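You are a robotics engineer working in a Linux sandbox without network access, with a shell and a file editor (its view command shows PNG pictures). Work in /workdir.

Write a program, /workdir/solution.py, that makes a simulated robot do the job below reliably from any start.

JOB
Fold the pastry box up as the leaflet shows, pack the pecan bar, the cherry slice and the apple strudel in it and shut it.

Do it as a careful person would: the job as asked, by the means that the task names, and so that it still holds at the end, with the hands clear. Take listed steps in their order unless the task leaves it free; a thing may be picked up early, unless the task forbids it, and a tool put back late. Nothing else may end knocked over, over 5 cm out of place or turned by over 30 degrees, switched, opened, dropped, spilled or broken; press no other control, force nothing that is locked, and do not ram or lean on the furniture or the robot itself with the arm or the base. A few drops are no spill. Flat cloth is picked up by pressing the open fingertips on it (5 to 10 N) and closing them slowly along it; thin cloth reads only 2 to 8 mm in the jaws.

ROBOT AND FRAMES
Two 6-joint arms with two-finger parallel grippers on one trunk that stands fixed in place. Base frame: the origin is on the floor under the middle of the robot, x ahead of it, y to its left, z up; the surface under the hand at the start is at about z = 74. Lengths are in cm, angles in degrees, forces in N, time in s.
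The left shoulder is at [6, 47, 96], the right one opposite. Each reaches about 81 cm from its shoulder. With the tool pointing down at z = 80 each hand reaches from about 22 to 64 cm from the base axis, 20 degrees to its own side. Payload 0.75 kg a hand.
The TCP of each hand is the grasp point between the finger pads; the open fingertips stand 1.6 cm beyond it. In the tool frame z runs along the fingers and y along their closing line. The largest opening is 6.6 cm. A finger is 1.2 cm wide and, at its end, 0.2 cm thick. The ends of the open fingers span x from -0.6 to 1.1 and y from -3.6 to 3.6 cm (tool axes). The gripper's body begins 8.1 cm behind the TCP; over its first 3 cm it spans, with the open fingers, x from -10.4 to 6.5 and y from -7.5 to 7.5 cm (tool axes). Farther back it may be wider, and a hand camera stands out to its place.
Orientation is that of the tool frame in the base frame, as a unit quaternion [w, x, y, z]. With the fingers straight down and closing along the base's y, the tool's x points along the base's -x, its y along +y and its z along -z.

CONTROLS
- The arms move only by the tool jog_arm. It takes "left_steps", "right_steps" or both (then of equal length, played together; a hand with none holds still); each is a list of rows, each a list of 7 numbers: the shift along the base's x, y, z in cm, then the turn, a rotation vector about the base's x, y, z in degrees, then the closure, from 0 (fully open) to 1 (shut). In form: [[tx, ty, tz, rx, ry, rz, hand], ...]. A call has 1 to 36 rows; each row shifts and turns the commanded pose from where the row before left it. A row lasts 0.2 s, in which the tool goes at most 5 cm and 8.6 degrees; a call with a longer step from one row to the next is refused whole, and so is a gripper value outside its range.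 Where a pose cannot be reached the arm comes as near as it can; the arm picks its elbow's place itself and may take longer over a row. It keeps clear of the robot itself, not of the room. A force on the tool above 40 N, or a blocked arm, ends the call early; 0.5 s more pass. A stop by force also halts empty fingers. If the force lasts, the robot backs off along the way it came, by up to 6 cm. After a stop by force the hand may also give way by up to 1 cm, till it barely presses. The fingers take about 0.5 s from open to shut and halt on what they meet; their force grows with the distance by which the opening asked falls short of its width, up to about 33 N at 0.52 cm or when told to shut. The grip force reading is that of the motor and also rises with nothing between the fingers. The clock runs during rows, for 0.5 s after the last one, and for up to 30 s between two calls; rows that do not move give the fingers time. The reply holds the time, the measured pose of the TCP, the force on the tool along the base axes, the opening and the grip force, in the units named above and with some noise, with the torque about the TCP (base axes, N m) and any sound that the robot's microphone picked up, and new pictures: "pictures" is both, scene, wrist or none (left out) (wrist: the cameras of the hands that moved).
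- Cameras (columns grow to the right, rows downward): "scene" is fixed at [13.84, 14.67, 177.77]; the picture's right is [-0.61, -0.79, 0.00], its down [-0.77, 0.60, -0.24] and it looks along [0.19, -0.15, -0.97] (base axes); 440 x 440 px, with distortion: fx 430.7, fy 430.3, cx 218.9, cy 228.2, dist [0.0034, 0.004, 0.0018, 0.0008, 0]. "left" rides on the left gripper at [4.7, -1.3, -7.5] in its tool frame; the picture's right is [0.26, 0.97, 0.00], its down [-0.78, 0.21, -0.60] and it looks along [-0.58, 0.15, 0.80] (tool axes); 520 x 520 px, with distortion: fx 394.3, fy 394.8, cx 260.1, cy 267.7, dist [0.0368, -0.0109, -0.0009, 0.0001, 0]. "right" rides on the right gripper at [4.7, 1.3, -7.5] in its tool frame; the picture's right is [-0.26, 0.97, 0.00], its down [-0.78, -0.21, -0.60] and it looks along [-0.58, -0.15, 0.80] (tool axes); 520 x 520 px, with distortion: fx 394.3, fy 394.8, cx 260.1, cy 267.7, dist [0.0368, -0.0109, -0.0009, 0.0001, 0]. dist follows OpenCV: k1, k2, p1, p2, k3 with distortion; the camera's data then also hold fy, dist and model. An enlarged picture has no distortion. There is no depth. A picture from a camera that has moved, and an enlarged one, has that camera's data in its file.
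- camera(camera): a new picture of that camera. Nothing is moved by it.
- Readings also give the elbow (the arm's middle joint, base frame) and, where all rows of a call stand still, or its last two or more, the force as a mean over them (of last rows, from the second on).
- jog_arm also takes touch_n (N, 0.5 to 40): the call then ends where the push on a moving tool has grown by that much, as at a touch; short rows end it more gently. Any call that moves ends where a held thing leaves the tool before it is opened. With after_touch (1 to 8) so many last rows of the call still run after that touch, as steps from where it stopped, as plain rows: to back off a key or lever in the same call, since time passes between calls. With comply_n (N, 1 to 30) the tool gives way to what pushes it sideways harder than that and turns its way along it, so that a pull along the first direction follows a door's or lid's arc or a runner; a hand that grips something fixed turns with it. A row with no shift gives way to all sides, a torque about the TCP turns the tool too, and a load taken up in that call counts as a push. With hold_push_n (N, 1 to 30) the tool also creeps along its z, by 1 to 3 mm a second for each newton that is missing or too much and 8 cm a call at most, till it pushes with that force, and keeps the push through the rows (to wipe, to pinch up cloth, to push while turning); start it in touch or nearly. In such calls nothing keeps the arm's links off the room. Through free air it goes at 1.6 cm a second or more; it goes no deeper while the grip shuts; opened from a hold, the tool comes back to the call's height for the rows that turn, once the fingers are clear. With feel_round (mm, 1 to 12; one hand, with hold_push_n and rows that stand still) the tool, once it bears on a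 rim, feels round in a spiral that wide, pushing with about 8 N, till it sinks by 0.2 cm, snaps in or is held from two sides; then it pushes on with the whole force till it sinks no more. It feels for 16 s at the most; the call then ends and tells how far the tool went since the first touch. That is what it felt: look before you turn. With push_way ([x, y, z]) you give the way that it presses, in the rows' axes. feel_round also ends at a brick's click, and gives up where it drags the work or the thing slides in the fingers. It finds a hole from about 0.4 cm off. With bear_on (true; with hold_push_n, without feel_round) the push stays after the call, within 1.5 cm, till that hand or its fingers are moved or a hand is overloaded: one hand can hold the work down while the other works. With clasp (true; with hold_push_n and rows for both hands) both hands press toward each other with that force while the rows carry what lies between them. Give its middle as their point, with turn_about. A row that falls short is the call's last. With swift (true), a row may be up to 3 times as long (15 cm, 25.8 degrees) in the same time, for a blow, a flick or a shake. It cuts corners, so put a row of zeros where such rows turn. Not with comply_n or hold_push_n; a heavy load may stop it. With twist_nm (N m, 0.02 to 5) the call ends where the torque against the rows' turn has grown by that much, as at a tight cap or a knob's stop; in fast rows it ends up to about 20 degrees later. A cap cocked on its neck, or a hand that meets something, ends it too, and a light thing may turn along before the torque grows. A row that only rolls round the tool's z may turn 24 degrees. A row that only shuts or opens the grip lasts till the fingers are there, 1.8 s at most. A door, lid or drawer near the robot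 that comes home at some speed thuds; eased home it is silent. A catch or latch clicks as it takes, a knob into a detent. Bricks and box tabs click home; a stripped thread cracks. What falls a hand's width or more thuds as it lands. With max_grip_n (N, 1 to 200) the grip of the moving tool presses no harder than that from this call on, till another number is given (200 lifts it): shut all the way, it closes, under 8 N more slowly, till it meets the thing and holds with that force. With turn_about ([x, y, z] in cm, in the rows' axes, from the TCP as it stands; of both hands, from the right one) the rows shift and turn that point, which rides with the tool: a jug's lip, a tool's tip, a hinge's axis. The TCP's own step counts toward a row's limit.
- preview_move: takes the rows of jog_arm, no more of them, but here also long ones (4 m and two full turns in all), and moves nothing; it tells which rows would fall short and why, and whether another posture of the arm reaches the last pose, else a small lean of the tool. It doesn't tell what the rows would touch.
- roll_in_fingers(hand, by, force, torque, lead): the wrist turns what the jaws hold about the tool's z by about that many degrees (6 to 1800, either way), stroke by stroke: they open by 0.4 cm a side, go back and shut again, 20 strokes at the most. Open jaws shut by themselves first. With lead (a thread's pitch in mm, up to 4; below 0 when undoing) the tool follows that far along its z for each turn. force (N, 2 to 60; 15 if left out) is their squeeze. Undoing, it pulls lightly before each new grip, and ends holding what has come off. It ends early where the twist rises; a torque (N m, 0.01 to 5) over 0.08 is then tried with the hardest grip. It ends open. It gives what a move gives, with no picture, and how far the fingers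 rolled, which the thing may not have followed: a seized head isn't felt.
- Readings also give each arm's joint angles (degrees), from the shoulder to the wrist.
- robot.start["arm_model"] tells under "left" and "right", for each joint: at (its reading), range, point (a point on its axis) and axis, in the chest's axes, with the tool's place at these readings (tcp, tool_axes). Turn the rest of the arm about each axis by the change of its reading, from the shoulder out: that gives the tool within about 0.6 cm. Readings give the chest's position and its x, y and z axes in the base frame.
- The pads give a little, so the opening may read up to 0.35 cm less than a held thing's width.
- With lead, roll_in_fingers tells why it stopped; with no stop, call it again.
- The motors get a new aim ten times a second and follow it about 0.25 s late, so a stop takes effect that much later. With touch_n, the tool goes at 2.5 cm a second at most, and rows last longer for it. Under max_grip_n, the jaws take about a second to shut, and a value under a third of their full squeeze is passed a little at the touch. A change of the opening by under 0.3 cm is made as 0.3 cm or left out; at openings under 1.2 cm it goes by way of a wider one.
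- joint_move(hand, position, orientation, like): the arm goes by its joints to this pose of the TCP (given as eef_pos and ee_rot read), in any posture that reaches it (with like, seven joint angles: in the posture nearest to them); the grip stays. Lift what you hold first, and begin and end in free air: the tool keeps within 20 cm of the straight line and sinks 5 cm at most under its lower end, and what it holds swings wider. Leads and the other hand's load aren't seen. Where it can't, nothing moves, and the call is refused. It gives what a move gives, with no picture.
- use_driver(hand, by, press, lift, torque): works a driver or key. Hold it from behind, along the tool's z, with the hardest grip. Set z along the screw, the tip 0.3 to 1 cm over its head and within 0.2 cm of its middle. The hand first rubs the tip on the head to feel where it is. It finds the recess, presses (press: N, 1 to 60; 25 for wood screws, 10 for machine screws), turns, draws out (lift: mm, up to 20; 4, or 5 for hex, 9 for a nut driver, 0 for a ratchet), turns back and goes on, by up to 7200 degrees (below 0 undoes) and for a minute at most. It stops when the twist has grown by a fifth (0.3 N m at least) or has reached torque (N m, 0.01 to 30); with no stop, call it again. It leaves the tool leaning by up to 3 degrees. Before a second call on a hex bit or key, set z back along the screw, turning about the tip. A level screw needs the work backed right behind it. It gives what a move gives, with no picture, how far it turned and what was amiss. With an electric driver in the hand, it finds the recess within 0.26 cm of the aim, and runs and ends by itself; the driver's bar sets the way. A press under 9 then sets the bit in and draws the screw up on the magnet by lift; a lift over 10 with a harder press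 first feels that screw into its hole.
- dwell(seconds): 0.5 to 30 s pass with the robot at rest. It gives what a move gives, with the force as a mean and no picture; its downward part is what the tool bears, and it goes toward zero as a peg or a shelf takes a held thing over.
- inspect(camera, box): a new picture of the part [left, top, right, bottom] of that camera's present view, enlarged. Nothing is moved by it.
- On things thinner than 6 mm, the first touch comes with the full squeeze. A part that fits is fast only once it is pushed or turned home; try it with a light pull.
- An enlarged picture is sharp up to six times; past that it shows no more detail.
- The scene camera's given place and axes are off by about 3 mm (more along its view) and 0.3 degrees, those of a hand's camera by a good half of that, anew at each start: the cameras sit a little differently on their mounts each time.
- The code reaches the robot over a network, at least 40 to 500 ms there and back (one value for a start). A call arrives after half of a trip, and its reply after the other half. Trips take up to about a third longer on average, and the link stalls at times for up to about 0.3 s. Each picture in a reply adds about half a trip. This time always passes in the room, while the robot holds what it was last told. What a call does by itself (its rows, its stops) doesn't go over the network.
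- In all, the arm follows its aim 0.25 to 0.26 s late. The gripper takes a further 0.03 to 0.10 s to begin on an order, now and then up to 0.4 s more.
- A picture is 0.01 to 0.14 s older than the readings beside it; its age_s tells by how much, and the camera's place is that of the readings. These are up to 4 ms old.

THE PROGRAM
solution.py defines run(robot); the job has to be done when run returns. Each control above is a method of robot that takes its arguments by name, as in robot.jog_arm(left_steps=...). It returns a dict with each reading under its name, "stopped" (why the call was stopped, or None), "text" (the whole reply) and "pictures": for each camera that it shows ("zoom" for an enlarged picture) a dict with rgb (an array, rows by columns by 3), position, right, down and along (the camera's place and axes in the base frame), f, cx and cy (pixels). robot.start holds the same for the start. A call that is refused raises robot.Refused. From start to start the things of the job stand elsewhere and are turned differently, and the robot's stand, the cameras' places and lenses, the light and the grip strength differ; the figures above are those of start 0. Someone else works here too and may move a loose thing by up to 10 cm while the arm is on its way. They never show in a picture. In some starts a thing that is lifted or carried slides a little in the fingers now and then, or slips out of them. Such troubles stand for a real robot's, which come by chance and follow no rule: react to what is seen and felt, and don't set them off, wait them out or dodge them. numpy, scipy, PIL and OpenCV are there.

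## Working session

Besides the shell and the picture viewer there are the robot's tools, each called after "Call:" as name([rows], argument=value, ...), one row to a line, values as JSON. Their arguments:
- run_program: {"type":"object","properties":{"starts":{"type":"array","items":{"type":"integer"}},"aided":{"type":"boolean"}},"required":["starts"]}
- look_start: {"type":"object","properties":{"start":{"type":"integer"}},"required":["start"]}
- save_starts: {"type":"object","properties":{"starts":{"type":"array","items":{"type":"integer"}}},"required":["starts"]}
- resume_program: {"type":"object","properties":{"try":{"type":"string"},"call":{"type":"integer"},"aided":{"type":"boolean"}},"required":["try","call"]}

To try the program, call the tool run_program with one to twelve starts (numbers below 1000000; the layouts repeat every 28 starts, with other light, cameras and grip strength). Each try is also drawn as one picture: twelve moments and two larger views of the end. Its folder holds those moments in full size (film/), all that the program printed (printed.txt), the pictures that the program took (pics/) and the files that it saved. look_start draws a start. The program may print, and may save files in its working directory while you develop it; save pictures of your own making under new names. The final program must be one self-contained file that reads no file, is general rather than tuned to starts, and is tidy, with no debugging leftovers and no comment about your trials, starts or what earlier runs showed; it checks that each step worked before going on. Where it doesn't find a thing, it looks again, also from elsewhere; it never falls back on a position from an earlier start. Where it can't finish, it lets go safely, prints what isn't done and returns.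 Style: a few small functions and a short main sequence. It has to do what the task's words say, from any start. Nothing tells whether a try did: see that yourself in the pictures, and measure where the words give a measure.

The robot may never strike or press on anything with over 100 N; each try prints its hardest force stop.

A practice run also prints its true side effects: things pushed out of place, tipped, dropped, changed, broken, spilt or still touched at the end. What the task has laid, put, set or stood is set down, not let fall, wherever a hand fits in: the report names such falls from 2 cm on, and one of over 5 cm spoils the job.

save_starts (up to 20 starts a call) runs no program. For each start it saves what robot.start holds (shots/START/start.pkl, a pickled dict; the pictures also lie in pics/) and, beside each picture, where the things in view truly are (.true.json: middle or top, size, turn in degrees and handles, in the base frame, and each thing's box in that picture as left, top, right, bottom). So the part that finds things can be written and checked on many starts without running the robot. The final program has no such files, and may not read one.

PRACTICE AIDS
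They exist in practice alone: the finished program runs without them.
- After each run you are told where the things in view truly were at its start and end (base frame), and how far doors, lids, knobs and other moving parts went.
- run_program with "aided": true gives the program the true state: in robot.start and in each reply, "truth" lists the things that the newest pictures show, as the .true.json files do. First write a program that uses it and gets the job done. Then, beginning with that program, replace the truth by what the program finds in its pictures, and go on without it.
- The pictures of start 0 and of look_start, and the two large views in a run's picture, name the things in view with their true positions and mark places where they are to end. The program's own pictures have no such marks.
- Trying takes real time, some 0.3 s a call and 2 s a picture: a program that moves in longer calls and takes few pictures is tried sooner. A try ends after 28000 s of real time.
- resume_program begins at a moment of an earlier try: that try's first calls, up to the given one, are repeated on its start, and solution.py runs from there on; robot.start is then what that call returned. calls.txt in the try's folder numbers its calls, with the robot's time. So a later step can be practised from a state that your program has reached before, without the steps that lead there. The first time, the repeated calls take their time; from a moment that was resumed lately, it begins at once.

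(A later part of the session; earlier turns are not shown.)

```bash
cd /workdir/dev; cat src/30_arm.py
```

```text
# ---------------------------------------------------------------- the arms
OPEN = 6.6
FRICTION = np.array([0.08, 0.68, 0.38, 0.15, 0.2, 0.15])
GIVE = np.array([0.7, 0.19, 0.19, 0.9, 0.13, 2.0])


class Arm:
    """Moves one hand in true poses: makes up for its joints' offsets, sag and friction."""

    def __init__(self, cell, hand):
        self.cell, self.hand = cell, hand
        self.errors = np.zeros(12)
        self.grip = 0.0
        self.forget_aim()

    def read(self, name):
        return np.array(self.cell.reply[f'{self.hand}_{name}'], float)

    def read_pose(self):
        return self.read('eef_pos'), Rotation.from_quat(np.roll(self.read('ee_rot'), -1)).as_matrix()

    def read_joints(self):
        return ik(self.hand, *self.read_pose())

    def forget_aim(self):
        """After a stop the robot holds the hand where it is, by an aim that can only be guessed."""
        self.q, self.load, self.way, self.trim = self.read_joints(), np.zeros(3), np.zeros(6), np.zeros(6)
        self.sent, self.guessed = self.aim(self.q), True

    def true(self, q):
        p, R = fk(self.hand, q + self.errors[:6])
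        return p + self.errors[6:9], R

    def pose(self):
        return self.true(self.read_joints())

    def goal(self):
        return self.true(self.q)

    def joints(self, p, R):
        return ik(self.hand, p - self.errors[6:9], R) - self.errors[:6]

    def leeway(self, *poses):
        return min(leeway(self.joints(p, R)) for p, R in poses)

    def aim(self, q):
        """The pose to ask for so that the joints come to rest at q, pushing with the load."""
        self.way = np.clip(self.way + (q - self.q) / 0.2, -1, 1)
        self.q = q
        elbow, _, tcp, _ = chain(self.hand, q)
        sag = np.zeros(6)
        sag[1:3] = -0.023 * np.hypot(*(tcp - SHOULDER[self.hand])[:2]), -0.012 * np.hypot(*(tcp - elbow)[:2])
        push = GIVE * (self.load @ jacobian(self.hand, q)[3:]) * 1.8 / np.pi if self.load.any() else 0
        return fk(self.hand, np.clip(q + sag + push + FRICTION * self.way + self.trim, *LIMITS.T))

    def row(self, q):
        p, R = self.aim(q)
        row = [*(p - self.sent[0]), *rvec(R @ self.sent[1].T), self.grip]
        self.sent = p, R
        return [float(x) for x in row]

    def follow(self, poses, step=3.0, turn=6.0, rest=0, **options):
        """Straight through the poses; a pose may have a new opening as its third entry."""
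        path, (p, R), grip = [], self.goal(), self.grip
        for pose in poses:
            shift, spin = pose[0] - p, rvec(pose[1] @ R.T)
            new_grip = float(np.clip(1 - pose[2] / OPEN, 0, 1)) if len(pose) > 2 else grip
            n = int(max(np.linalg.norm(shift) / step, np.linalg.norm(spin) / turn)) + 1
            path += [(self.joints(p + t * shift, rv(t * spin) @ R), grip + t * (new_grip - grip))
                     for t in np.arange(1, n + 1) / n]
            p, R, grip = pose[0], pose[1], new_grip
        return self.play(path + path[-1:] * rest, **options)

    def play(self, path, load=None, **options):
        """Runs (joints, grip) pairs while the load goes to a new one. Tells whether the arm got through."""
        if min(leeway(q) for q, _ in path) < -1:
            raise Trouble(f'the {self.hand} hand cannot reach')
        loads = np.linspace(self.load, self.load if load is None else load, len(path) + 1)[1:]
        for start in range(0, len(path), 36):
            rows = []
            for (q, self.grip), self.load in zip(path[start:start + 36], loads[start:]):
                rows.append(self.row(q))
            reply = self.cell.call('jog_arm', **{self.hand + '_steps': rows}, pictures='none', **options)
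            self.cell.trace(self)  #dev
            if reply['stopped'] or 'out of reach' in reply['text']:
                self.forget_aim()
                return False
        return True

    def move(self, p, R, **options):
        return self.follow([(p, R)], **options)

    def swing(self, p, R):
        """A long way through free air, the wrist going round the way that its joints allow."""
        self.wake()
        start, end = self.q, self.joints(p, R)
        p0 = self.goal()[0]
        n = int(max(np.linalg.norm(p - p0) / 3.2, np.abs(end - start)[[0, 3, 4, 5]].sum() / 7)) + 1
        path = []
        for t in np.arange(1, n + 1) / n:
            q = start + t * (end - start)
            straight = self.joints(p0 + t * (p - p0), self.true(q)[1])
            path.append((straight if leeway(straight) > 0 else q, self.grip))
        return self.play(path)

    def settle(self, within=0.15, tries=3):
        """Takes out what the hand is still off its goal, in free air."""
        for _ in range(tries):
            (p, R), (p0, R0) = self.pose(), self.goal()
            if np.linalg.norm(p - p0) < within and np.linalg.norm(rvec(R @ R0.T)) < 4 * within:
                break
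            miss = self.q - self.read_joints()
            wrong = np.abs(miss) > 0.06
            self.trim = np.clip(self.trim + np.where(miss * self.way > 0.5 * np.abs(miss), miss, 0.4 * miss) * wrong, -1.5, 1.5)
            self.way = np.where(wrong, np.sign(miss), self.way)
            self.play([(self.q, self.grip)])

    def set_opening(self, opening, rest=2, **options):
        self.grip = float(np.clip(1 - opening / OPEN, 0, 1))
        return self.play([(self.q, self.grip)] * (1 + rest), **options)

    def push(self, load):
        """Stays where it is and pushes with this force."""
        return self.play([(self.q, self.grip)] * (1 + int(np.linalg.norm(load - self.load) / 4)), load=load)

    def wake(self):
        """In free air, replaces a guessed aim by a known one."""
        if not self.guessed:
            return
        p, R = self.aim(self.q)
        self.cell.call('joint_move', hand=self.hand, position=p.tolist(),
                       orientation=np.roll(Rotation.from_matrix(R).as_quat(), 1).tolist())
        self.sent, self.guessed = (p, R), False

    def view(self):
        """A new picture from this hand's camera, placed where the camera truly is."""
        picture = self.cell.call('camera', camera=self.hand)['pictures'][self.hand]
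        return self.placed(picture)

    def placed(self, picture):
        (p0, R0), (p, R) = self.read_pose(), self.pose()
        eye = p + R @ (R0.T @ (picture['position'] - p0) + self.errors[9:])
        axes = R @ R0.T @ np.column_stack([picture['right'], picture['down'], picture['along']])
        return View(picture, eye, axes, (p, R), self.read('opening'))


class Cell:
    """The robot, and one estimate (a Kalman filter) of both arms' errors and the box's state."""
    ERRORS = {'left': slice(0, 12), 'right': slice(12, 24)}
    BOX = 24

    def __init__(self, robot):
        self.robot, self.reply = robot, robot.start
        self.calls, self.truth, self.verbose, self.shots = 0, {}, 0, []  #dev
        self.take_truth()  #dev
        self.left, self.right = Arm(self, 'left'), Arm(self, 'right')
        self.box = Box([40, 12, TABLE], np.eye(3))
        arm = [1, 0.6, 0.6, 2.8, 2.5, 2.8, 0.6, 0.4, 0.3, 0.15, 0.15, 0.15]
        self.cov = np.diag(np.array(arm * 2 + [9, 9, 25] + [0.1] * len(CREASES)) ** 2)

    def call(self, name, **arguments):
        reply = getattr(self.robot, name)(**arguments)
        self.reply = {**self.reply, **reply}
        self.calls += 1; self.take_truth(); self.snap()  #dev
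        return reply

    def doubt(self, shift=0.0, turn=0.0, **creases):
        """Notes that the box may have been moved, and its creases bent, by about so much."""
        spread = [shift, shift, turn] + [creases.get(name.replace(' ', '_'), 0) for name in CREASES]
        self.cov[self.BOX:, self.BOX:] += np.diag(np.square(spread))

    def expect(self, name, angle, spread):
        """Notes where a crease should be now."""
        i = self.BOX + 3 + CREASES.index(name)
        self.cov[i] = self.cov[:, i] = 0
        self.box.angles[name], self.cov[i, i] = angle, spread ** 2

    def spread(self, name):
        return np.sqrt(self.cov.diagonal()[self.BOX + 3 + CREASES.index(name)])

    def look(self, arm, view=None, reach=0, turn=0):
        """Fits the box to a picture from the hand's camera. Tells whether it was found there.

        With reach and turn it is sought that far from where it was thought to be."""
        view = view or arm.view()
        p, R = arm.pose()
        cov, found = self.cov.copy(), []
        if reach:
            place = slice(self.BOX, self.BOX + 3)
            cov[place] = cov[:, place] = 0
            cov[place, place] = np.diag(np.square([2.5, 2.5, 6]))
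        for box in candidates(view, self.box, reach, turn) if reach else [self.box]:
            A = np.zeros((6 + len(CREASES), len(cov)))
            A[:6, self.ERRORS[arm.hand]] = -np.hstack(
                [jacobian(arm.hand, arm.read_joints()), np.eye(6)[:, 3:], np.vstack([0 * R, R])])
            A[3:5, self.BOX:self.BOX + 2] = np.eye(2)
            A[:6, self.BOX + 2] = [*UP, *np.cross(UP, p - box.p) * np.pi / 180]
            A[6:, self.BOX + 3:] = np.eye(len(CREASES))
            prior = A @ cov @ A.T + np.diag(np.square([0.25] * 3 + [0.06] * 3 + [0.3] * len(CREASES)))
            found.append((*fit(view, box, p, prior), box, A, prior))
        score, step, posterior, quality, box, A, prior = max(found, key=lambda f: f[0])
        self.shot(view, box.stepped(step, p), quality)  #dev
        if quality < 0.38:
            log('   look FAILED', round(quality, 2), view.scores)  #dev
            return False
        self.box, self.cov = box, cov
        gain = self.cov @ A.T @ np.linalg.inv(prior)
        change = gain @ step
        self.cov = self.cov - gain @ (prior - posterior) @ gain.T
        for other in (self.left, self.right):
            other.errors += change[self.ERRORS[other.hand]]
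        x, y, yaw, *angles = change[self.BOX:]
        self.box = self.box.stepped(np.array([0, 0, yaw, x, y, 0, *angles]), self.box.p)
        self.compare(f'look{len(self.shots) - 1} q={quality:.2f} {round(score)} {view.scores} step {step[:6].round(1)}')  #dev
        return True

    def at(self, *xyz):
        return self.box.point(xyz)
```

```bash
cd /workdir/dev; cat src/40_fold.py src/50_crease.py
```

```text
# ---------------------------------------------------------------- looking and travelling
SAFE = TABLE + 14
AHEAD, LEFT = np.eye(3)[:2]


def travel(arm, p, R, height=SAFE):
    """Up, across and down to the pose."""
    p0, R0 = arm.goal()
    if p0[2] < height - 1:
        arm.move(np.array([*p0[:2], height]), R0)
    arm.swing(np.array([*p[:2], max(p[2], height)]), R)
    if p[2] < height:
        arm.move(p, R)


def homeward(arm, point):
    return unit((SHOULDER[arm.hand] - point) * [1, 1, 0])


def leaning(arm, point, closing, toward, tilt):
    """Tool axes: leaning by tilt toward a direction, the hand's flat side facing its shoulder."""
    R = frame(-UP * cosd(tilt) - toward * sind(tilt), closing)
    return R if np.cross(R[:, 1], -UP) @ homeward(arm, point) > 0 else R @ Rz(180)


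def easiest(arm, choices, poses, ease=16):
    """The first choice whose poses are reached with ease, or else the one that comes nearest to that."""
    rooms = [min(ease, arm.leeway(*[pose[:2] for pose in poses(choice)])) for choice in choices]
    if max(rooms) < 1:
        raise Trouble(f'the {arm.hand} hand cannot reach')
    return choices[int(np.argmax(rooms))]


def posture(arm, points, closing, toward=None, least=0):
    """The most upright tool axes with which the fingertips reach all the points with ease."""
    toward = homeward(arm, points[0]) if toward is None else toward
    choices = [leaning(arm, points[0], closing, toward, tilt) for tilt in range(least, 50, 2)]
    return easiest(arm, choices, lambda R: [put(fingertip(), p, R) for p in points])


def overlook(point, heading, distance, lean=15):
    """A pose from which the hand's camera, turned toward heading, has the point in its clear middle."""
    R = Rz(heading) @ Ry(lean) @ frame(-UP, LEFT)
    return put(np.array([4.7, 0, -7.5]) + distance * unit([-0.45, 0, 0.89]), point, R)


def survey(arm, point, distance=30, veer=0):
    """Takes the open hand to where its camera has a good view of the point."""
    heading = atand(*-homeward(arm, point)[1::-1]) + veer
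    lean = next((a for a in range(15, -30, -3) if arm.leeway(overlook(point, heading, distance, a)) > 15), -30)
    p, R = overlook(point, heading, distance, lean)
    travel(arm, p + UP * max(0, TABLE + 11 - p[2]), R)
    if arm.read('opening') < OPEN - 0.4:
        arm.set_opening(OPEN)


def find_blank(cell):
    arm = cell.left
    for place, heading in (((40, 20), -10), ((38, 22), -60), ((45, 10), 20)):
        travel(arm, *overlook([*place, TABLE], heading, 42))
        if cell.look(arm, reach=22, turn=60):
            return
    raise Trouble('the box blank was not found')


def locate(cell, arm):
    """Updates the box from where the hand is. If it is not where it was, seeks it; then tells False."""
    cell.doubt(0.1, 0.2)
    if cell.look(arm):
        return True
    for veer in (0, -35, 35):
        survey(arm, cell.at(0, 3, 0), 38, veer)
        if cell.look(arm, reach=13, turn=32):
            return False
    raise Trouble('the box was lost from sight')


def inspect(cell, arm, x, y, distance=28, veer=0):
    """Looks at this part of the box."""
    for _ in range(3):
        survey(arm, cell.at(x, y, 2), distance, veer)
        if locate(cell, arm):
            return
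    raise Trouble('the box cannot be made out')


def park(arm):
    s = 1 if arm.hand == 'left' else -1
    travel(arm, np.array([30.0, 34 * s, 102]), leaning(arm, np.array([30.0, 34 * s, 0]), LEFT, AHEAD, 0))


# ---------------------------------------------------------------- moving and holding the box
def press_on(arm, point, R, force):
    """Sets the shut fingertips on the point and pushes down."""
    travel(arm, *put(fingertip(), point + 8 * UP, R))
    arm.set_opening(0.2, max_grip_n=SQUEEZE)
    arm.move(*put(fingertip(), point + UP, R), step=1.5)
    arm.settle(0.25)
    arm.move(*put(fingertip(), point, R), step=0.4)
    arm.push(-force * UP)


def lift_off(arm, height=9):
    arm.push(np.zeros(3))
    p, R = arm.goal()
    arm.move(p + height * UP, R, step=1.5)


def slide(cell, place):
    """Drags the blank, unturned, with a fingertip."""
    arm, start = cell.left, cell.at(0, 11, THICK)
    shift = (place - cell.box.p) * [1, 1, 0]
    R = posture(arm, [start, start + shift], cell.box.R[:, 0])
    press_on(arm, start, R, 10)
    arm.move(*put(fingertip(), start + shift, R), step=0.8, load=-10 * UP + 4 * unit(shift))
    lift_off(arm)
    cell.box.p += shift
    cell.doubt(1, 4)


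def carry(cell, place, yaw=0.0):
    """Takes the box by its left side and slides it to the place, turned by yaw."""
    arm, box = cell.left, cell.box
    grasp = np.array([-8.4, 3, 3.0])
    spot = box.point([-11.2, 3, THICK / 2], 'left')
    end = Rz(yaw) @ grasp + place
    R = posture(arm, [spot, end], box.R[:, 0], box.R[:, 1])
    turn = Rz(yaw) @ box.R.T
    travel(arm, *put(fingertip(), spot + 8 * UP, R))
    arm.follow([(*put(fingertip(), spot + 3 * UP, R), 4), put(fingertip(), spot, R)], step=1)
    arm.set_opening(0, 3, max_grip_n=15)
    gripped = arm.read('opening') > 0.1
    arm.move(*put(fingertip(), spot + 0.4 * UP, R))
    arm.move(*put(fingertip(), end + 0.3 * UP, turn @ R), step=1, turn=2.5, rest=1)
    arm.set_opening(4)
    lift_off(arm)
    arm.set_opening(OPEN, 0)
    box.p, box.R = np.array(place, float), Rz(yaw)
    cell.doubt(1, 3, left=2)


def hold(cell, arm):
    """Holds the base down from this arm's own end of the box."""
    s = 1 if arm.hand == 'left' else -1
    point = cell.at(0, 6 * s, THICK)
    toward = unit(s * cell.box.R[:, 1] + homeward(arm, point))
    press_on(arm, point, posture(arm, [point], cell.box.R[:, 0], toward, 28), 22)


# ---------------------------------------------------------------- creasing a panel that lies on the table
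PRESS, BITE, SQUEEZE, ROCK = 24.0, 16.0, 11.0, 44.0


def rest_angle(peak):
    """Where a crease springs back to after it was bent this far."""
    return 0.62 * max(0, peak - 12)


class Pinch:
    """One fingertip stands on the card inside a crease; the other takes the panel's edge and,
    as the hand rocks inward and shuts, carries it up and over."""

    def __init__(self, cell, arm, name, along, width):
        self.cell, self.arm, self.name, self.along, self.width = cell, arm, name, along, width
        self.aim()
        self.side = max((1, -1), key=self.room)

    def aim(self):
        parent, point, axis, _ = PANELS['top' if self.name == 'inner' else self.name]
        box = self.cell.box
        self.angle = angle = box.angles[self.name]
        self.out = box.R @ np.cross(UP, [*axis, 0])
        self.inset = min(OPEN - 0.45 - self.width * cosd(max(0, angle - 8)) - angle / 150, 0.85 * self.width)
        self.anchor = box.point([*(point + np.abs(axis) * self.along), THICK], parent) - self.inset * self.out
        self.load = -PRESS * (UP + 0.25 * self.out)

    def room(self, side):
        self.side = side
        return self.arm.leeway(self.pose(0, OPEN, 6), self.lookout(),
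                               *[self.pose(tilt, 4) for tilt in np.linspace(0, ROCK, 9)])

    def pose(self, tilt, opening, lift=0.0):
        R = rv(tilt * np.cross(self.out, UP)) @ frame(-UP, self.side * self.out)
        return put(fingertip(-self.side, opening), self.anchor + lift * UP, R)

    def lookout(self):
        """A pose from which the camera sees the panel aslant."""
        p, R = self.pose(15, OPEN, 11)
        return p - 5 * self.out, R

    def opening_for(self, angle, tilt):
        """The opening at which the outer finger has the panel at this angle."""
        r = np.linspace(0, self.width, 200)
        u = r * cosd(angle) + THICK / 2 * sind(angle) + self.inset
        z = r * sind(angle) - THICK / 2 * (cosd(angle) + 1)
        across, up = u * cosd(tilt) + z * sind(tilt), z * cosd(tilt) - u * sind(tilt)
        return (across - 0.05 * up)[up >= 0].max(initial=0.4)

    def planted(self):
        p, R = self.arm.pose()
        return p + R @ fingertip(-self.side, self.arm.read('opening'))

    def rock(self, tilt, opening, asked, squeeze=SQUEEZE, rest=2):
        """Turns about the planted fingertip, keeping up its push, and gives the new opening."""
        short = PRESS - self.arm.read('contact_force')[2]
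        self.load[2] = np.clip(self.load[2] - 0.6 * short, -PRESS - 9, -PRESS + 9)
        if not self.arm.follow([(*self.pose(tilt, opening), asked)], turn=2, rest=rest, load=self.load.copy(),
                               max_grip_n=squeeze):
            self.arm.push(self.load.copy())
        return self.arm.read('opening')

    def plant(self):
        """Stands the inner fingertip on the card, the outer one just off the table. Gives the tilt."""
        arm, tilt, axis = self.arm, 1.0, np.cross(self.out, UP)
        arm.wake()
        arm.follow([self.pose(tilt, OPEN, 6), self.pose(tilt, OPEN, 0.8)], step=1.6)
        arm.settle()
        arm.move(*self.pose(tilt, OPEN), step=0.4)
        arm.push(-PRESS * UP)
        on_one = arm.read('torque') @ axis
        while self.angle < 22 and tilt > -7:
            arm.move(*self.pose(tilt - 0.7, OPEN), rest=1)
            if arm.read('torque') @ axis > on_one + 0.8:
                break
            tilt -= 0.7
        arm.move(*self.pose(tilt, OPEN), rest=2, load=self.load.copy())
        return tilt

    def pry(self, tilt):
        """Bites the edge of a low panel and rocks till it slips. Gives the tilt and the angle reached."""
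        level, reached, squeeze = tilt, 0, BITE if self.angle < 3.5 else SQUEEZE
        opening = self.rock(tilt, 6.1, 4.0, squeeze, rest=5)
        while tilt < ROCK - 5 and opening > 4.4:
            reached = self.angle + (tilt - level + 3) * 6.1 / self.width
            tilt += 6
            opening = self.rock(tilt, opening - 0.1, 4.0, squeeze, rest=1)
        return tilt, reached

    def close(self, tilt, peak):
        """Shuts the fingers on a raised panel, rocking inward. Gives the tilt and the angle reached."""
        opening = asked = OPEN
        for _ in range(24):
            goal = self.opening_for(92 + (peak - 92) * tilt / ROCK, tilt)
            if opening > asked + 0.25 or opening < goal + 0.2:
                if tilt >= ROCK:
                    break
                tilt = min(ROCK, tilt + 7)
                goal = self.opening_for(92 + (peak - 92) * tilt / ROCK, tilt)
            asked = max(goal - 0.1, opening - 0.7)
            NOTE.append(f'a{tilt:.0f} ask{asked:.1f} goal{goal:.1f}')  #dev
            opening = self.rock(tilt, opening - 0.2, asked)
        return tilt, peak

    def fold(self, peak):
        arm, tilt = self.arm, self.plant()
        first = self.planted()
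        tilt, reached = self.pry(tilt) if self.angle < 30 else self.close(tilt, peak)
        arm.grip = 1 - arm.read('opening') / OPEN
        arm.follow([(*self.pose(tilt, OPEN), OPEN)], step=0.3, rest=2, load=-0.6 * PRESS * UP)
        self.cell.box.p += (self.planted() - first) * [1, 1, 0]
        arm.push(np.zeros(3))
        arm.follow([self.pose(tilt, OPEN, 6), self.lookout()])
        return max(self.angle, rest_angle(reached))


def crease(cell, arm, name, along, width, peak, enough):
    """Folds a panel over, as often as it takes till it stays at enough degrees."""
    for _ in range(10):
        if cell.box.angles[name] >= enough:
            return
        pinch = Pinch(cell, arm, name, along, width)
        if np.linalg.norm(arm.goal()[0] - pinch.lookout()[0]) > 4:
            travel(arm, *pinch.lookout())
            if not locate(cell, arm):
                continue
            pinch.aim()
        angle = pinch.fold(peak)
        log('   expect', name, round(angle))  #dev
        cell.doubt(0.8, 2.5)
        cell.expect(name, angle, 8 + angle / 6)
        locate(cell, arm)
    raise Trouble(f'the {name} panel does not stay up')
```

```bash
cd /workdir/dev; cat src/60_walls.py src/90_dev.py m1.py; sed -n 1,110p src/20_vis.py
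```

```text
# ---------------------------------------------------------------- the ears and the front wall
def fold_ear(cell, arm, name, peak):
    """Sweeps an ear round by its foot, the hand open astride it and leaning off the side at the end."""
    sx, sy = np.sign(PANELS[name][3][0])
    out, end = sx * cell.box.R[:, 0], sy * cell.box.R[:, 1]
    hinge, start = cell.at(8.5 * sx, 8.6 * sy, 1.0), cell.box.angles[name]

    def sweep(R):
        finger, poses = fingertip(np.sign(R[:, 1] @ out), 4.2), []
        for a in np.linspace(max(0, start - 25), peak, 12):
            tip = hinge + 3.7 * (end * cosd(a) - out * sind(a)) + (0.15 + 0.5 * sind(a)) * (out * cosd(a) + end * sind(a))
            poses.append(put(finger, tip, rv(np.interp(a, (70, 140), (0, 22)) * np.cross(out, UP)) @ R))
        return [(poses[0][0] + 2 * out * (start < 25), poses[0][1])] + poses
    poses = sweep(easiest(arm, [leaning(arm, hinge, out, end, tilt) for tilt in range(26, 44, 2)], sweep))
    travel(arm, poses[0][0] + 6 * UP, poses[0][1], height=TABLE + 11)
    arm.set_opening(4.2, 0)
    arm.move(poses[0][0] + UP, poses[0][1], step=1.5)
    arm.settle(0.25)
    arm.follow(poses, step=0.8, turn=3, rest=2)
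    arm.follow(poses[-2:4:-1], step=1.2)
    arm.move(poses[5][0] + 7 * UP, poses[5][1], step=1.5)
    cell.expect(name, rest_angle(peak - 15), 12)
    cell.doubt(0.3, 1.5, **{PANELS[name][0]: 5})


def fold_ears(cell, arm, holder, end, peak, enough):
    names = [f'{side} {end} ear' for side in ('left', 'right')]
    for attempt in range(4):
        short = [name for name in names if cell.box.angles[name] < enough]
        if not short:
            return
        if not holder.load.any():
            hold(cell, holder)
            inspect(cell, arm, 0, 9 if end == 'back' else -9)
        for name in short:
            fold_ear(cell, arm, name, peak + 10 * attempt)
        inspect(cell, arm, 0, 9 if end == 'back' else -9)
    raise Trouble(f'the {end} ears do not stay in')


def roll_front(cell):
    """The leading finger lifts the front and rolls it over the ears; the other backs the wall."""
    arm, box = cell.right, cell.box.copy()
    X, Y = box.R[:, 0], box.R[:, 1]
    edge = box.point([0, -18.4, 0], 'inner')
    low = np.array([*edge[:2], TABLE + 0.7])
    stations = [(low - 1.5 * Y + 6 * UP, 25, 0.3), (low - 1.5 * Y, 25, 0.3), (low + 1.2 * Y, 30, 0.3)]
    top, inner = box.angles['top'], box.angles['inner']
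    for front, roll, tilt, opening in ((12, 16, 30, 0.3), (30, 18, 30, 3), (50, 24, 30, 5.5), (70, 30, 30, 5.5),
                                       (88, 36, 32, 5.1), (90, 46, 31, 4.4), (90, 55, 28, 3.9), (90, 64, 23, 3.3),
                                       (90, 72, 17, 2.7), (90, 81, 9, 1.9), (90, 90, 0, 1.0)):
        box.angles.update(front=front, top=max(top, roll), inner=max(inner, roll))
        stations.append((box.point([0, -16.7, 0], 'inner'), tilt, opening))
    for aside in range(0, 46, 3):
        upright = leaning(arm, edge, Y, -X, aside)
        lead = fingertip(np.sign(upright[:, 1] @ Y), 1) * [0, 1, 0]
        poses = [(*put(fingertip() + opening * lead, tip, rv(tilt * X) @ upright), opening)
                 for tip, tilt, opening in stations]
        if arm.leeway(*[pose[:2] for pose in poses]) > 15:
            break
    log('aside',aside)  #dev
    travel(arm, *poses[0][:2], height=TABLE + 11)
    arm.set_opening(0.3, 1, max_grip_n=200)
    arm.follow(poses[1:2], step=1)
    arm.settle()
    for pose in poses[2:]:  #dev
        arm.follow([pose], step=0.5, turn=2)  #dev
        if pose[2]>3 or pose is poses[-1]: cell.zoom(cell.at(0,-9,2),11) if cell.calls%3==0 else 0  #dev
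    arm.set_opening(0.6, 3)
    cell.zoom(cell.at(0,-9,2),11)  #dev
    arm.set_opening(4)
    lift_off(arm)
TN={'front':'front wall','top':'wall top','inner':'inner wall','back':'back wall','lid':'lid','flap':'lid flap','left':'left side','right':'right side','left wing':'left lid wing','right wing':'right lid wing'}
SHORT={n:''.join(w[0] for w in n.split()).upper() if ' ' in n else n for n in NAMES}
def take_truth(s):
    for t in s.reply.get('truth') or []: s.truth[t['name'].replace('pastry box ','')]=t
def true_angles(s): return {n:s.truth[TN.get(n,n)]['now'] for n in CREASES if TN.get(n,n) in s.truth}
LAST={}
def moved(t,every):
    now=np.array([*t['centre'][:2],t['yaw']/3])
    if not every and np.abs(now-LAST.get('@',0)).max()<0.45: return ''
    LAST['@']=now; return f" @{t['centre'][0]},{t['centre'][1]},{t['yaw']:.0f}"
def state(s,every=False):
    try: return state0(s,every)
    finally: LAST.update(true_angles(s))
def state0(s,every):
    t=s.truth.get('pastry box')
    return (' '.join(f'{SHORT[n]}={a:.1f}' for n,a in true_angles(s).items() if abs(a)>2.5 and (every or abs(a-LAST.get(n,0))>0.25))+moved(t,every)+(f" z{t['centre'][2]} tilt{t['tilt']}" if t['tilt'] or t['centre'][2]>74.25 else '')) if t else ''
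def trace(s,arm,force=False):
    r=s.reply; extra=[l[:160] for l in r['text'].split('\n') if not any(l.startswith(k) for k in ('stops so','time_s','left_','right_','chest','left joints','right joints','pictures','truth'))]
    if s.verbose or force or extra or r['stopped']:
        (p,R),(p0,R0)=arm.pose(),arm.goal(); B=s.box.R
        v=lambda a,n:','.join(f'{x:.{n}f}' for x in a)
        log(f"{s.calls}{arm.hand[0]}",v(B.T@(p+R@fingertip()-s.box.p),1),'e'+v(B.T@(p-p0),1),'F'+v(B.T@arm.read('contact_force'),0),*(['M'+v(B.T@arm.read('torque'),1),'r'+v(B.T@rvec(R@R0.T),1)] if s.verbose>1 else []),f"w{arm.read('opening'):.2f}/{arm.read('grip_force'):.0f}",NOTE.pop() if NOTE else '',state(s),(r['stopped'] or '')[:90],*extra)
NOTE=[]
def compare(s,tag):
    ta=true_angles(s); t=s.truth.get('pastry box'); yaw=atand(s.box.R[1,0],s.box.R[0,0])
    log(f'{s.calls:3d}  ',tag,('err '+str(np.array([*(s.box.p[:2]-t['centre'][:2]),yaw-t['yaw']]).round(1))) if t else f'box {s.box.p[:2]} {yaw:.1f}',' '.join(f"{SHORT[n]}={a:.0f}±{s.spread(n):.0f}"+(f'({ta[n]:.0f})' if n in ta else '') for n,a in s.box.angles.items() if n!='base' and (s.spread(n)>1.5 or abs(a-ta.get(n,0))>1.5)))
def overlay(v,box,col=(0,0,255)):
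    im=v.rgb.copy(); uv=v.linearised(box,box.p)[0]
    for (x,y) in uv: cv2.circle(im,(int(x*4+.5),int(y*4+.5)),4,col,-1,cv2.LINE_AA,2)
    return im
def shot(s,view,box,quality):
    n=len(s.shots); s.shots.append(s.calls)
    cv2.imwrite(f'fit_{s.calls:04d}.jpg',overlay(view,box)[...,::-1])
def snapshot(s):
    d={k:v for k,v in s.__dict__.items() if k not in('robot','reply','left','right','box')}
    d['box']=(s.box.p,s.box.R,s.box.angles)
    for h in('left','right'): d[h]={k:v for k,v in getattr(s,h).__dict__.items() if k!='cell'}
    return d
def mark(s,name):
    log(f'==== {name} call {s.calls} t={s.reply["time_s"]}',state(s,True)); pickle.dump(snapshot(s),open(f'ck_{name}.pkl','wb'))
SNAPS={}
REPLIES={}
def snap(s):
    SNAPS[s.calls]=pickle.dumps(snapshot(s))
    REPLIES[s.calls]={**{k:v for k,v in s.reply.items() if k not in ('pictures','text','arm_model')},'sent':{h:getattr(s,h).sent for h in ('left','right')}}
def restore(s,d):
    s.box=Box(*d.pop('box'))
    for h in('left','right'): getattr(s,h).__dict__.update(d.pop(h))
    s.__dict__.update(d); s.take_truth()
def zoom(s,P=None,half=14):
    p=s.reply['pictures'].get('scene') if 0 else getattr(s,'scene_cam',None)
    if p is None:
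        p=s.call('camera',camera='scene')['pictures']['scene']; p=s.scene_cam={k:v for k,v in p.items() if k!='rgb'}
    P=s.at(0,0,2) if P is None else P
    Q=(P-p['position'])@np.column_stack([p['right'],p['down'],p['along']]); u=p['f']*Q[:2]/Q[2]+[p['cx'],p['cy']]
    w=half*p['f']/Q[2]; u=np.clip(u,w,440-w)
    r=s.call('inspect',camera='scene',box=[int(x) for x in (u[0]-w,u[1]-w,u[0]+w,u[1]+w)])
    cv2.imwrite(f'fit_{s.calls:04d}.jpg',r['pictures']['zoom']['rgb'][...,::-1])
for f in (snap,take_truth,trace,compare,shot,mark,zoom): setattr(Cell,f.__name__,f)
def run(robot):
    cell=Cell(robot)
    if 'RESUME' in globals():
        import base64; restore(cell,pickle.loads(base64.b64decode(RESUME)))
    try: main(cell)
    except Exception: log(traceback.format_exc()[-900:])
    pickle.dump(SNAPS,open('snaps.pkl','wb')); pickle.dump(REPLIES,open('replies.pkl','wb'))
    log('==== end call',cell.calls,'t',cell.reply['time_s'],state(cell,True))
def main(cell):
    L,Rr=cell.left,cell.right
    cell.verbose=1
    Rr.push(-22*UP)
    fold_ears(cell,L,Rr,'back',160,66); cell.mark('back ears')
    lift_off(Rr); park(Rr)
    fold_ears(cell,Rr,L,'front',160,66); cell.mark('front ears')
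    roll_front(cell); cell.mark('rolled')
# ---------------------------------------------------------------- the box and how it is seen
THICK = 0.3


def symmetric(half):
    return half + [(-x, y) for x, y in half[::-1]]


def box_panels():
    """name: (parent, point on its crease, crease axis, outline), all on the flat blank."""
    tab = [(2.9, -18.4), (3.1, -18.7), (6.15, -18.7), (6.35, -18.4)]
    panels = {
        'base': (None, (0, 0), (1, 0), symmetric([(8.4, -8.9), (8.4, 8.9)])),
        'front': ('base', (0, -8.9), (-1, 0), symmetric([(8.55, -13.4), (8.55, -8.9)])),
        'top': ('front', (0, -13.4), (-1, 0), symmetric([(8.15, -14.1), (8.15, -13.4)])),
        'inner': ('top', (0, -14.1), (-1, 0), symmetric(tab + [(7.85, -18.4), (8.1, -14.1)])),
        'back': ('base', (0, 8.9), (1, 0), symmetric([(8.4, 8.9), (8.4, 13.4)])),
        'lid': ('back', (0, 13.4), (1, 0), symmetric([(7.95, 13.4), (7.95, 30.2)])),
        'flap': ('lid', (0, 30.2), (1, 0), symmetric([(7.5, 30.2), (6.3, 33.9)]))}
    wing = [(7.95, 14.05), (8.7, 14.2), (9.9, 14.8), (10.85, 15.7), (11.45, 16.85), (11.65, 18.1),
            (11.65, 28.1), (7.95, 29.5)]
    for s, name in ((-1, 'left'), (1, 'right')):
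        def flip(points):
            return [(s * x, y) for x, y in points][::s]
        panels[name] = ('base', (s * 8.4, 0), (0, -s),
                        flip([(8.4, -8.6), (12.9, -8.6), (12.9, 8.6), (8.4, 8.6)]))
        panels[name + ' front ear'] = (name, (0, -8.6), (-1, 0), flip(
            [(8.73, -14.4), (11.72, -14.4), (12.72, -12.4), (12.72, -8.6), (8.73, -8.6)]))
        panels[name + ' back ear'] = (name, (0, 8.6), (1, 0), flip(
            [(8.73, 8.6), (12.72, 8.6), (12.72, 11.8), (11.72, 13.8), (8.73, 13.8)]))
        panels[name + ' wing'] = ('lid', (s * 7.95, 0), (0, -s), flip(wing))
    return panels


PANELS = box_panels()
NAMES = list(PANELS)
CREASES = NAMES[1:]
SLOTS = [[(x0, -8.45), (x0, -8.0), (x1, -8.0), (x1, -8.45)] for x0, x1 in ((-6.45, -2.8), (2.8, 6.45))]


def chart_cells(points):
    return (np.asarray(points)[..., :2] + (14, 20)) * 40


def draw_chart():
    chart = np.full((2240, 1120), 255, np.uint8)
    for i, name in enumerate(NAMES):
        cv2.fillPoly(chart, [np.int32(chart_cells(PANELS[name][3]))], i)
    return chart


CHART = draw_chart()


def panel_at(points):
    cell = np.clip(np.nan_to_num(chart_cells(points)), 0, (1119, 2239)).astype(int)
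    return CHART[cell[..., 1], cell[..., 0]]


def rim_samples(step=0.25):
    """Points along all rims: panel, place, outward normal, panel on the other side (or 255)."""
    rows = []
    for i, outline in [(i, PANELS[n][3]) for i, n in enumerate(NAMES)] + [(0, s) for s in SLOTS]:
        outline = np.array(outline, float)
        for a, b in zip(outline, np.roll(outline, -1, 0)):
            n = max(1, int(np.linalg.norm(b - a) / step))
            out = unit([b[1] - a[1], a[0] - b[0]])
            for t in (np.arange(n) + 0.5) / n:
                p = a + t * (b - a)
                other = panel_at(p + 0.08 * out)
                rows.append([i, *p, *out, 255 if other == i else other])
    rows = np.array(rows)
    return rows[:, 0].astype(int), rows[:, 1:3], rows[:, 3:5], rows[:, 5].astype(int)


RIM_PANEL, RIM_POINT, RIM_OUT, RIM_OTHER = rim_samples()


def descends(name, ancestor):
    return name is not None and (name == ancestor or descends(PANELS[name][0], ancestor))


class Box:
    """Pose of the box and the angles of its creases."""

    def __init__(self, p, R, angles=None):
        self.p, self.R = np.array(p, float), np.array(R, float)
        self.angles = dict(angles or {n: 0.0 for n in NAMES})

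    def copy(self):
        return Box(self.p, self.R, self.angles)

    def frames(self):
        """name: (rotation, shift) that takes a point of the flat blank to where it is now."""
        out = {}
        for name, (parent, point, axis, _) in PANELS.items():
            R, p = out[parent] if parent else (self.R, self.p)
            turn, pivot = rv(np.array([*axis, 0]) * self.angles[name]), np.array([*point, THICK / 2])
            out[name] = (R @ turn, p + R @ (pivot - turn @ pivot))
        return out

    def point(self, xyz, name='base'):
        R, p = self.frames()[name]
        return np.asarray(xyz, float) @ R.T + p

    def stepped(self, step, centre):
        """Moved by step: turn about centre (3), shift (3), then each crease."""
        turn = rv(step[:3])
        box = Box(centre + turn @ (self.p - centre) + step[3:6], turn @ self.R, self.angles)
        for name, change in zip(CREASES, step[6:]):
```

```bash
cd /workdir; ls; ls start0 start0/pics pics | head -80; ls runs | tail -8; ls runs/047*; cat dev/tools.py | head -60; cat dev/off.py
```

```text
__pycache__
dev
pics
runs
shots
solution.py
start0
pics:
blank.png
m0.png
m12.png
m24.png
t.png

start0:
pics

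start0/pics:
000_left.json
000_left.png
000_right.json
000_right.png
000_scene.json
000_scene.png
041_start15
042_start15
043_start15
044_start15
045_start15
046_start15
047_start15
048_start15
calls.txt
ck_back ears.pkl
film
film.png
fit_0274.jpg
log.txt
pics
printed.txt
replies.pkl
snaps.pkl
solution.py
import os; os.chdir('/tmp')
exec(open('/workdir/dev/lib0.py').read()); exec(open('/workdir/dev/kin.py').read())
os.chdir('/workdir')
from PIL import Image
import glob
def load(run): return pickle.load(open(glob.glob(f'/workdir/runs/{run}*')[0]+'/rec.pkl','rb'))
def KD(p): return np.array([[p['f'],0,p['cx']],[0,p.get('fy',p['f']),p['cy']],[0,0,1.]]),np.array(p.get('dist',np.zeros(5)),float)
def campose(p): return np.column_stack([p['right'],p['down'],p['along']]),np.array(p['position'])
def proj(p,P,pose=None):
    R,c=pose or campose(p); K,d=KD(p); Q=(np.asarray(P,float)-c)@R
    x,y=Q[...,0]/Q[...,2],Q[...,1]/Q[...,2]; r2=x*x+y*y; k=1+d[0]*r2+d[1]*r2*r2
    u=x*k+2*d[2]*x*y+d[3]*(r2+2*x*x); v=y*k+d[2]*(r2+2*y*y)+2*d[3]*x*y
    o=np.stack([K[0,0]*u+K[0,2],K[1,1]*v+K[1,2]],-1); o[(Q[...,2]<=0)|(r2>1.5)]=-1e4
    return o
def rect(p,c,R,xr,yr,s,z=0.3,pose=None):
    X,Y=np.meshgrid(np.arange(xr[0],xr[1],1/s),np.arange(yr[1],yr[0],-1/s))
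    uv=proj(p,np.stack([X,Y,X*0+z],-1)@R.T+c,pose).astype('f4')
    return cv2.remap(p['rgb'],uv[...,0],uv[...,1],cv2.INTER_CUBIC)
def grid(im,xr,yr,s,st=2):
    im=im.copy()
    for x in range(int(np.ceil(xr[0]/st))*st,int(xr[1]),st):
        for y in range(int(np.ceil(yr[0]/st))*st,int(yr[1]),st):
            cv2.circle(im,(int(round((x-xr[0])*s)),int(round((yr[1]-y)*s))),1,(0,0,255),-1)
        cv2.putText(im,str(x),(int((x-xr[0])*s)-5,10),0,.35,(0,0,255))
    for y in range(int(np.ceil(yr[0]/st))*st,int(yr[1]),st): cv2.putText(im,str(y),(0,int((yr[1]-y)*s)+4),0,.35,(0,0,255))
    return im
def out(im,name='t'): Image.fromarray(im).save(f'/workdir/pics/{name}.png')
exec(open('/workdir/dev/vis.py').read())
TN={'front':'front wall','top':'wall top','inner':'inner wall','back':'back wall','lid':'lid','flap':'lid flap','left':'left side','right':'right side','left wing':'left lid wing','right wing':'right lid wing'}
def overlay(v,box,col=(0,0,255),im=None):
    im=v.rgb.copy() if im is None else im
    im=im//1; 
    uv,n,w,m,pn=v.linearised(box,box.p,{})
    for (x,y) in uv: cv2.circle(im,(int(x*4+.5),int(y*4+.5)),4,col,-1,cv2.LINE_AA,2)
    c,_=cv2.findContours(v.clear,cv2.RETR_LIST,cv2.CHAIN_APPROX_SIMPLE); cv2.drawContours(im,c,-1,(0,200,0))
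    return im
def sheet(ims,cols,sz=None,name='t'):
    ims=[cv2.resize(i,(sz,sz),interpolation=cv2.INTER_AREA) if sz else i for i in ims]
    while len(ims)%cols: ims.append(ims[0]*0)
    out(np.vstack([np.hstack(ims[i:i+cols]) for i in range(0,len(ims),cols)]),name)
def hview(r,h): return View(r['pictures'][h],(np.array(r[h+'_eef_pos']),quat(r[h+'_ee_rot'])),r[h+'_opening'])
import os,glob,json,sys; os.chdir('/tmp')
for f in sorted(glob.glob('/workdir/dev/src/*.py')):
    if not f.endswith('80_main.py'): exec(compile(open(f).read(),f,'exec'))
from PIL import Image
def out(im,name='t'): Image.fromarray(im).save(f'/workdir/pics/{name}.png')
def sheet(ims,cols,sz=None,name='t'):
    ims=[cv2.resize(i,(sz,sz),interpolation=cv2.INTER_AREA) if sz else i for i in ims]
    while len(ims)%cols: ims.append(ims[0]*0)
    out(np.vstack([np.hstack(ims[i:i+cols]) for i in range(0,len(ims),cols)]),name)
class Fake:
    def __init__(s,n):
        s.start=pickle.load(open(f'/workdir/shots/{n}/start.pkl','rb')); s.th={}
        for f in glob.glob(f'/workdir/shots/{n}/pics/*.true.json'):
            for t in json.load(open(f))['things']: s.th[t['name']]=t
```

```bash
cd /workdir/dev; sed -n 110,330p src/20_vis.py
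```

```text
        for name, change in zip(CREASES, step[6:]):
            box.angles[name] += change
        return box

    def edges(self, eye):
        """The edges seen from eye: points, directions, weights, panels."""
        frames = self.frames()
        R = np.array([frames[n][0] for n in NAMES])
        p = np.array([frames[n][1] for n in NAMES])
        local_eye = np.einsum('kji,kj->ki', R, eye - p)
        view = local_eye[RIM_PANEL]
        rim_seen = ((view[:, :2] - RIM_POINT) * RIM_OUT).sum(1) > 0
        bend = np.array([self.angles[n] for n in NAMES])[np.maximum(RIM_PANEL, RIM_OTHER % 255)]
        crease = RIM_OTHER != 255
        points, weights, index = [], [], []
        for z, face_seen in ((THICK, view[:, 2] > THICK), (0.0, view[:, 2] < 0)):
            weight = np.where(face_seen != rim_seen, 1.0, 0.5 * face_seen)
            weight = np.where(crease, 0.4 * face_seen * (bend > 30), weight)
            inset = crease * (z / 2) * np.tan(np.radians(np.clip(bend, 0, 110) / 2))
            keep = np.flatnonzero(weight > 0)
            points.append(np.column_stack([RIM_POINT - inset[:, None] * RIM_OUT, np.full(len(bend), z)])[keep])
            weights.append(weight[keep])
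            index.append(keep)
        points, weights, index = map(np.concatenate, (points, weights, index))
        panel = RIM_PANEL[index]
        along = np.column_stack([-RIM_OUT[index, 1], RIM_OUT[index, 0], 0 * index])
        points = np.einsum('nij,nj->ni', R[panel], points) + p[panel]
        along = np.einsum('nij,nj->ni', R[panel], along)
        seen = np.ones(len(points), bool)
        for k in range(len(NAMES)):
            local = (points - p[k]) @ R[k]
            face = THICK if local_eye[k, 2] > THICK / 2 else 0.0
            t = (face - local[:, 2]) / (local_eye[k, 2] - local[:, 2] + 1e-9)
            hit = local + t[:, None] * (local_eye[k] - local)
            seen &= ~((t > 0.004) & (t < 1) & (panel_at(hit) == k) & (panel != k))
        return points[seen], along[seen], weights[seen], panel[seen]

    def motions(self, points, panel, centre):
        """How the points move with each entry of a step."""
        rad, frames = np.pi / 180, self.frames()
        columns = [rad * np.cross(e, points - centre) for e in np.eye(3)]
        columns += [np.tile(e, (len(points), 1)) for e in np.eye(3)]
        for name in CREASES:
            _, point, axis, _ = PANELS[name]
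            R, p = frames[name]
            carried = np.array([descends(n, name) for n in NAMES])[panel]
            columns.append(rad * carried[:, None] * np.cross(R @ [*axis, 0], points - R @ [*point, THICK / 2] - p))
        return np.stack(columns, -1)


def finger_corners(side, opening):
    return np.array([(x, side * (opening / 2 + y), z) for z, xs, ys in
                     ((1.6, (-0.07, 0.9), (0, 0.2)), (-8.1, (-2.1, 2.9), (0.0, 4.3))) for x in xs for y in ys])


class View:
    """An undistorted picture with its camera, and maps of how edge-like each pixel is."""
    TURNS = 12

    def __init__(self, picture, eye, axes, hand_pose=None, opening=None):
        self.eye, self.axes = eye, axes
        self.f = np.array([picture['f'], picture.get('fy', picture['f'])])
        self.c = np.array([picture['cx'], picture['cy']])
        K = np.array([[self.f[0], 0, self.c[0]], [0, self.f[1], self.c[1]], [0, 0, 1]])
        dist = np.array(picture.get('dist', np.zeros(5)), float)
        self.rgb = cv2.undistort(np.ascontiguousarray(picture['rgb'], np.uint8), K, dist)
        self.size = np.array(self.rgb.shape[1::-1])
        self.clear = np.zeros(self.rgb.shape[:2], np.uint8)
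        self.clear[8:-8, 6:-6] = 1
        if hand_pose is not None:
            self.hide_fingers(hand_pose, opening)
        self.tensor = self.edge_tensor()
        self.maps = {}

    def pixels(self, points):
        q = (np.asarray(points, float) - self.eye) @ self.axes
        return q[..., :2] / np.maximum(q[..., 2:], 0.3) * self.f + self.c

    def hide_fingers(self, pose, opening):
        mask = np.zeros_like(self.clear)
        for side in (-1, 1):
            corners = finger_corners(side, opening)
            corners[4:] = corners[:4] + 0.8 * (corners[4:] - corners[:4])
            cv2.fillConvexPoly(mask, cv2.convexHull(np.int32(self.pixels(corners @ pose[1].T + pose[0]))), 1)
        self.clear[cv2.dilate(mask, np.ones((23, 23))) > 0] = 0

    def edge_tensor(self):
        log = np.log(cv2.GaussianBlur(np.float32(self.rgb), (0, 0), 0.9) + 12)
        r, g, b = cv2.split(log)
        xx = yy = xy = 0
        for channel in ((r + g + b) / 3, 3.5 * (r - g), 1.5 * (g - b)):
            dx, dy = (cv2.Sobel(channel, cv2.CV_32F, i, 1 - i, scale=1 / 8) for i in (1, 0))
            xx, yy, xy = xx + dx * dx, yy + dy * dy, xy + dx * dy
        return np.dstack([xx - yy, 2 * xy, xx + yy]) * self.clear[..., None]

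    def edge_maps(self, blur):
        """For each direction of an edge's normal, how near each pixel is to such an edge (0 to 1)."""
        if blur not in self.maps:
            shrink = max(1, blur // 2)
            maps = []
            for a in np.arange(self.TURNS) * 2 * np.pi / self.TURNS:
                m = self.tensor @ np.float32([np.cos(a), np.sin(a), -0.4]) / 0.6
                m = np.maximum(m, 0) / (self.tensor[..., 2] + 0.035 ** 2)
                m = cv2.dilate(cv2.blur(m, (3, 3)), np.ones((shrink + 1 - shrink % 2,) * 2))[::shrink, ::shrink]
                maps.append(cv2.GaussianBlur(m, (0, 0), 0.6 * blur / shrink))
            maps = np.array(maps)
            maps[:, [0, -1]] = maps[:, :, [0, -1]] = 0
            self.maps[blur] = maps, shrink
        return self.maps[blur]

    def linearised(self, box, centre, margin=0):
        """Pixels of the box's edges, their normals, weights and how they move with a step."""
        points, along, weight, panel = box.edges(self.eye)
        uv = self.pixels(points)
        keep = ((points - self.eye) @ self.axes[:, 2] > 2) & (uv > -margin).all(1) & (uv < self.size + margin).all(1)
        if not margin:
            cell = np.clip(uv, 0, self.size - 1).astype(int)
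            keep &= self.clear[cell[:, 1], cell[:, 0]] > 0
        points, along, weight, panel, uv = (a[keep] for a in (points, along, weight, panel, uv))
        q = (points - self.eye) @ self.axes
        project = (self.axes.T[None, :2] - (q[:, :2] / q[:, 2:])[..., None] * self.axes[:, 2]) \
            * (self.f / q[:, 2:])[..., None]
        tangent = np.einsum('nij,nj->ni', project, along)
        length = np.linalg.norm(tangent, axis=1) + 1e-9
        normal = np.column_stack([-tangent[:, 1], tangent[:, 0]]) / length[:, None]
        return uv, normal, weight * np.sqrt(length / 25), project @ box.motions(points, panel, centre), panel


def search(view, box, centre, prior, blurs, rng):
    """The step, drawn from ever narrower clouds, that lays the box's edges best on the picture's."""
    mean, cov, stiffness = np.zeros(len(prior)), prior, np.linalg.inv(prior)
    for blur in blurs:
        uv, normal, weight, moves, _ = view.linearised(box.stepped(mean, centre), centre, 4 * blur)
        if len(uv) < 10:
            break
        pick = rng.permutation(len(uv))[:260]
        weight = weight[pick] * len(uv) / len(pick)
        maps, shrink = view.edge_maps(blur)
        turn = np.round(atand(normal[pick, 1], normal[pick, 0]) / 180 * View.TURNS).astype(int) % View.TURNS
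        base, flat = mean, np.float32(moves[pick].transpose(2, 1, 0).reshape(len(mean), -1))
        for count in (2500, 800, 800):
            steps = rng.multivariate_normal(mean, cov, count, method='cholesky')
            cell = ((np.float32(steps - base) @ flat).reshape(count, 2, -1) + np.float32(uv[pick].T)) / shrink + 0.5
            u, v = (np.clip(cell[:, i], 0, maps.shape[2 - i] - 1).astype(np.int32) for i in (0, 1))
            score = maps[turn, v, u] @ weight - 0.7 * ((steps @ stiffness) * steps).sum(1)
            best = steps[np.argsort(-score)[:40]]
            mean, cov = best.mean(0), 0.9 * np.cov(best.T) + 0.25 * cov
    return mean


def polish(view, box, centre, prior, step):
    """Least squares on the nearest edges: the step, its covariance, and the points' support and weight."""
    stiffness = np.linalg.inv(prior)
    for reach in (7, 5, 4, 3, 3):
        uv, normal, weight, moves, panel = view.linearised(box.stepped(step, centre), centre)
        if len(uv) < 10:
            return step, prior, 0 * weight, weight, panel
        offsets = np.arange(-reach, reach + 0.1, 0.5)
        at = np.float32(uv[:, None] + offsets[:, None] * normal[:, None])
        tensor = cv2.remap(view.tensor, at[..., 0], at[..., 1], cv2.INTER_LINEAR)
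        nx, ny = normal.T
        power = np.einsum('nkc,cn->nk', tensor, [nx * nx - ny * ny, 2 * nx * ny, 0 * nx - 0.4]).clip(0) / 0.6
        peak = np.zeros_like(power, bool)
        peak[:, 1:-1] = (power[:, 1:-1] >= power[:, :-2]) & (power[:, 1:-1] > power[:, 2:])
        strength = peak * power / (tensor[..., 2] + 0.025 ** 2) * np.exp(-2 * (offsets / reach) ** 2)
        miss, support = offsets[strength.argmax(1)], strength.max(1)
        J, w = np.einsum('ni,nip->np', normal, moves), 0.1 * weight * support
        H = (J.T * w) @ J + stiffness
        step = step + np.linalg.solve(H, J.T @ (w * miss) - stiffness @ step)
    return step, np.linalg.inv(H), support, weight, panel


def fit(view, box, centre, prior, tries=3):
    """A score, the step from this box to the one in the picture, its covariance, and the share of edges found."""
    rng, found = np.random.default_rng(0), []
    for attempt in range(tries + 1):
        step = np.zeros(len(prior))
        if attempt:
            step = search(view, box, centre, prior, (16, 8, 4, 2)[(attempt - 1) % 3:], rng)
        step, cov, support, weight, panel = polish(view, box, centre, prior, step)
        score = (support - 0.1) @ weight - 0.7 * step @ np.linalg.solve(prior, step)
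        found.append((score, step, cov, support @ weight / (weight.sum() + 10)))
    view.scores = [round(f[0]) for f in found]  #dev
    return max(found, key=lambda f: f[0])


def candidates(view, box, reach, turn, count=6):
    """The likeliest places of the box within reach and turn of the given one."""
    maps, shrink = view.edge_maps(16)
    maps = maps - 0.8 * maps.mean(0)
    ticks = np.arange(-reach, reach + 0.1, 1.2)
    shifts = np.array([(x, y, 0) for x in ticks for y in ticks])
    found = []
    for yaw in np.arange(-turn, turn + 0.1, 4):
        turned = Box(box.p, Rz(yaw) @ box.R, box.angles)
        points, along, weight, _ = (a[::7] for a in turned.edges(view.eye))
        uv = view.pixels(points + shifts[:, None])
        tangent = view.pixels(points + 0.1 * along + shifts[:, None]) - uv
        way = np.round(atand(tangent[..., 0], -tangent[..., 1]) / 180 * View.TURNS).astype(int) % View.TURNS
        u, v = (np.clip(uv[..., i] / shrink + 0.5, 0, maps.shape[2 - i] - 1).astype(int) for i in (0, 1))
        score = maps[way, v, u] @ weight
        found += [(score[i], yaw, shifts[i]) for i in np.argsort(-score)[:12]]
    best = []
    for _, yaw, shift in sorted(found, key=lambda f: -f[0]):
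        if len(best) < count and all(np.linalg.norm(shift - s) + abs(yaw - y) / 3 > 4 for y, s in best):
            best.append((yaw, shift))
    return [Box(box.p + shift, Rz(yaw) @ box.R, box.angles) for yaw, shift in best]
```

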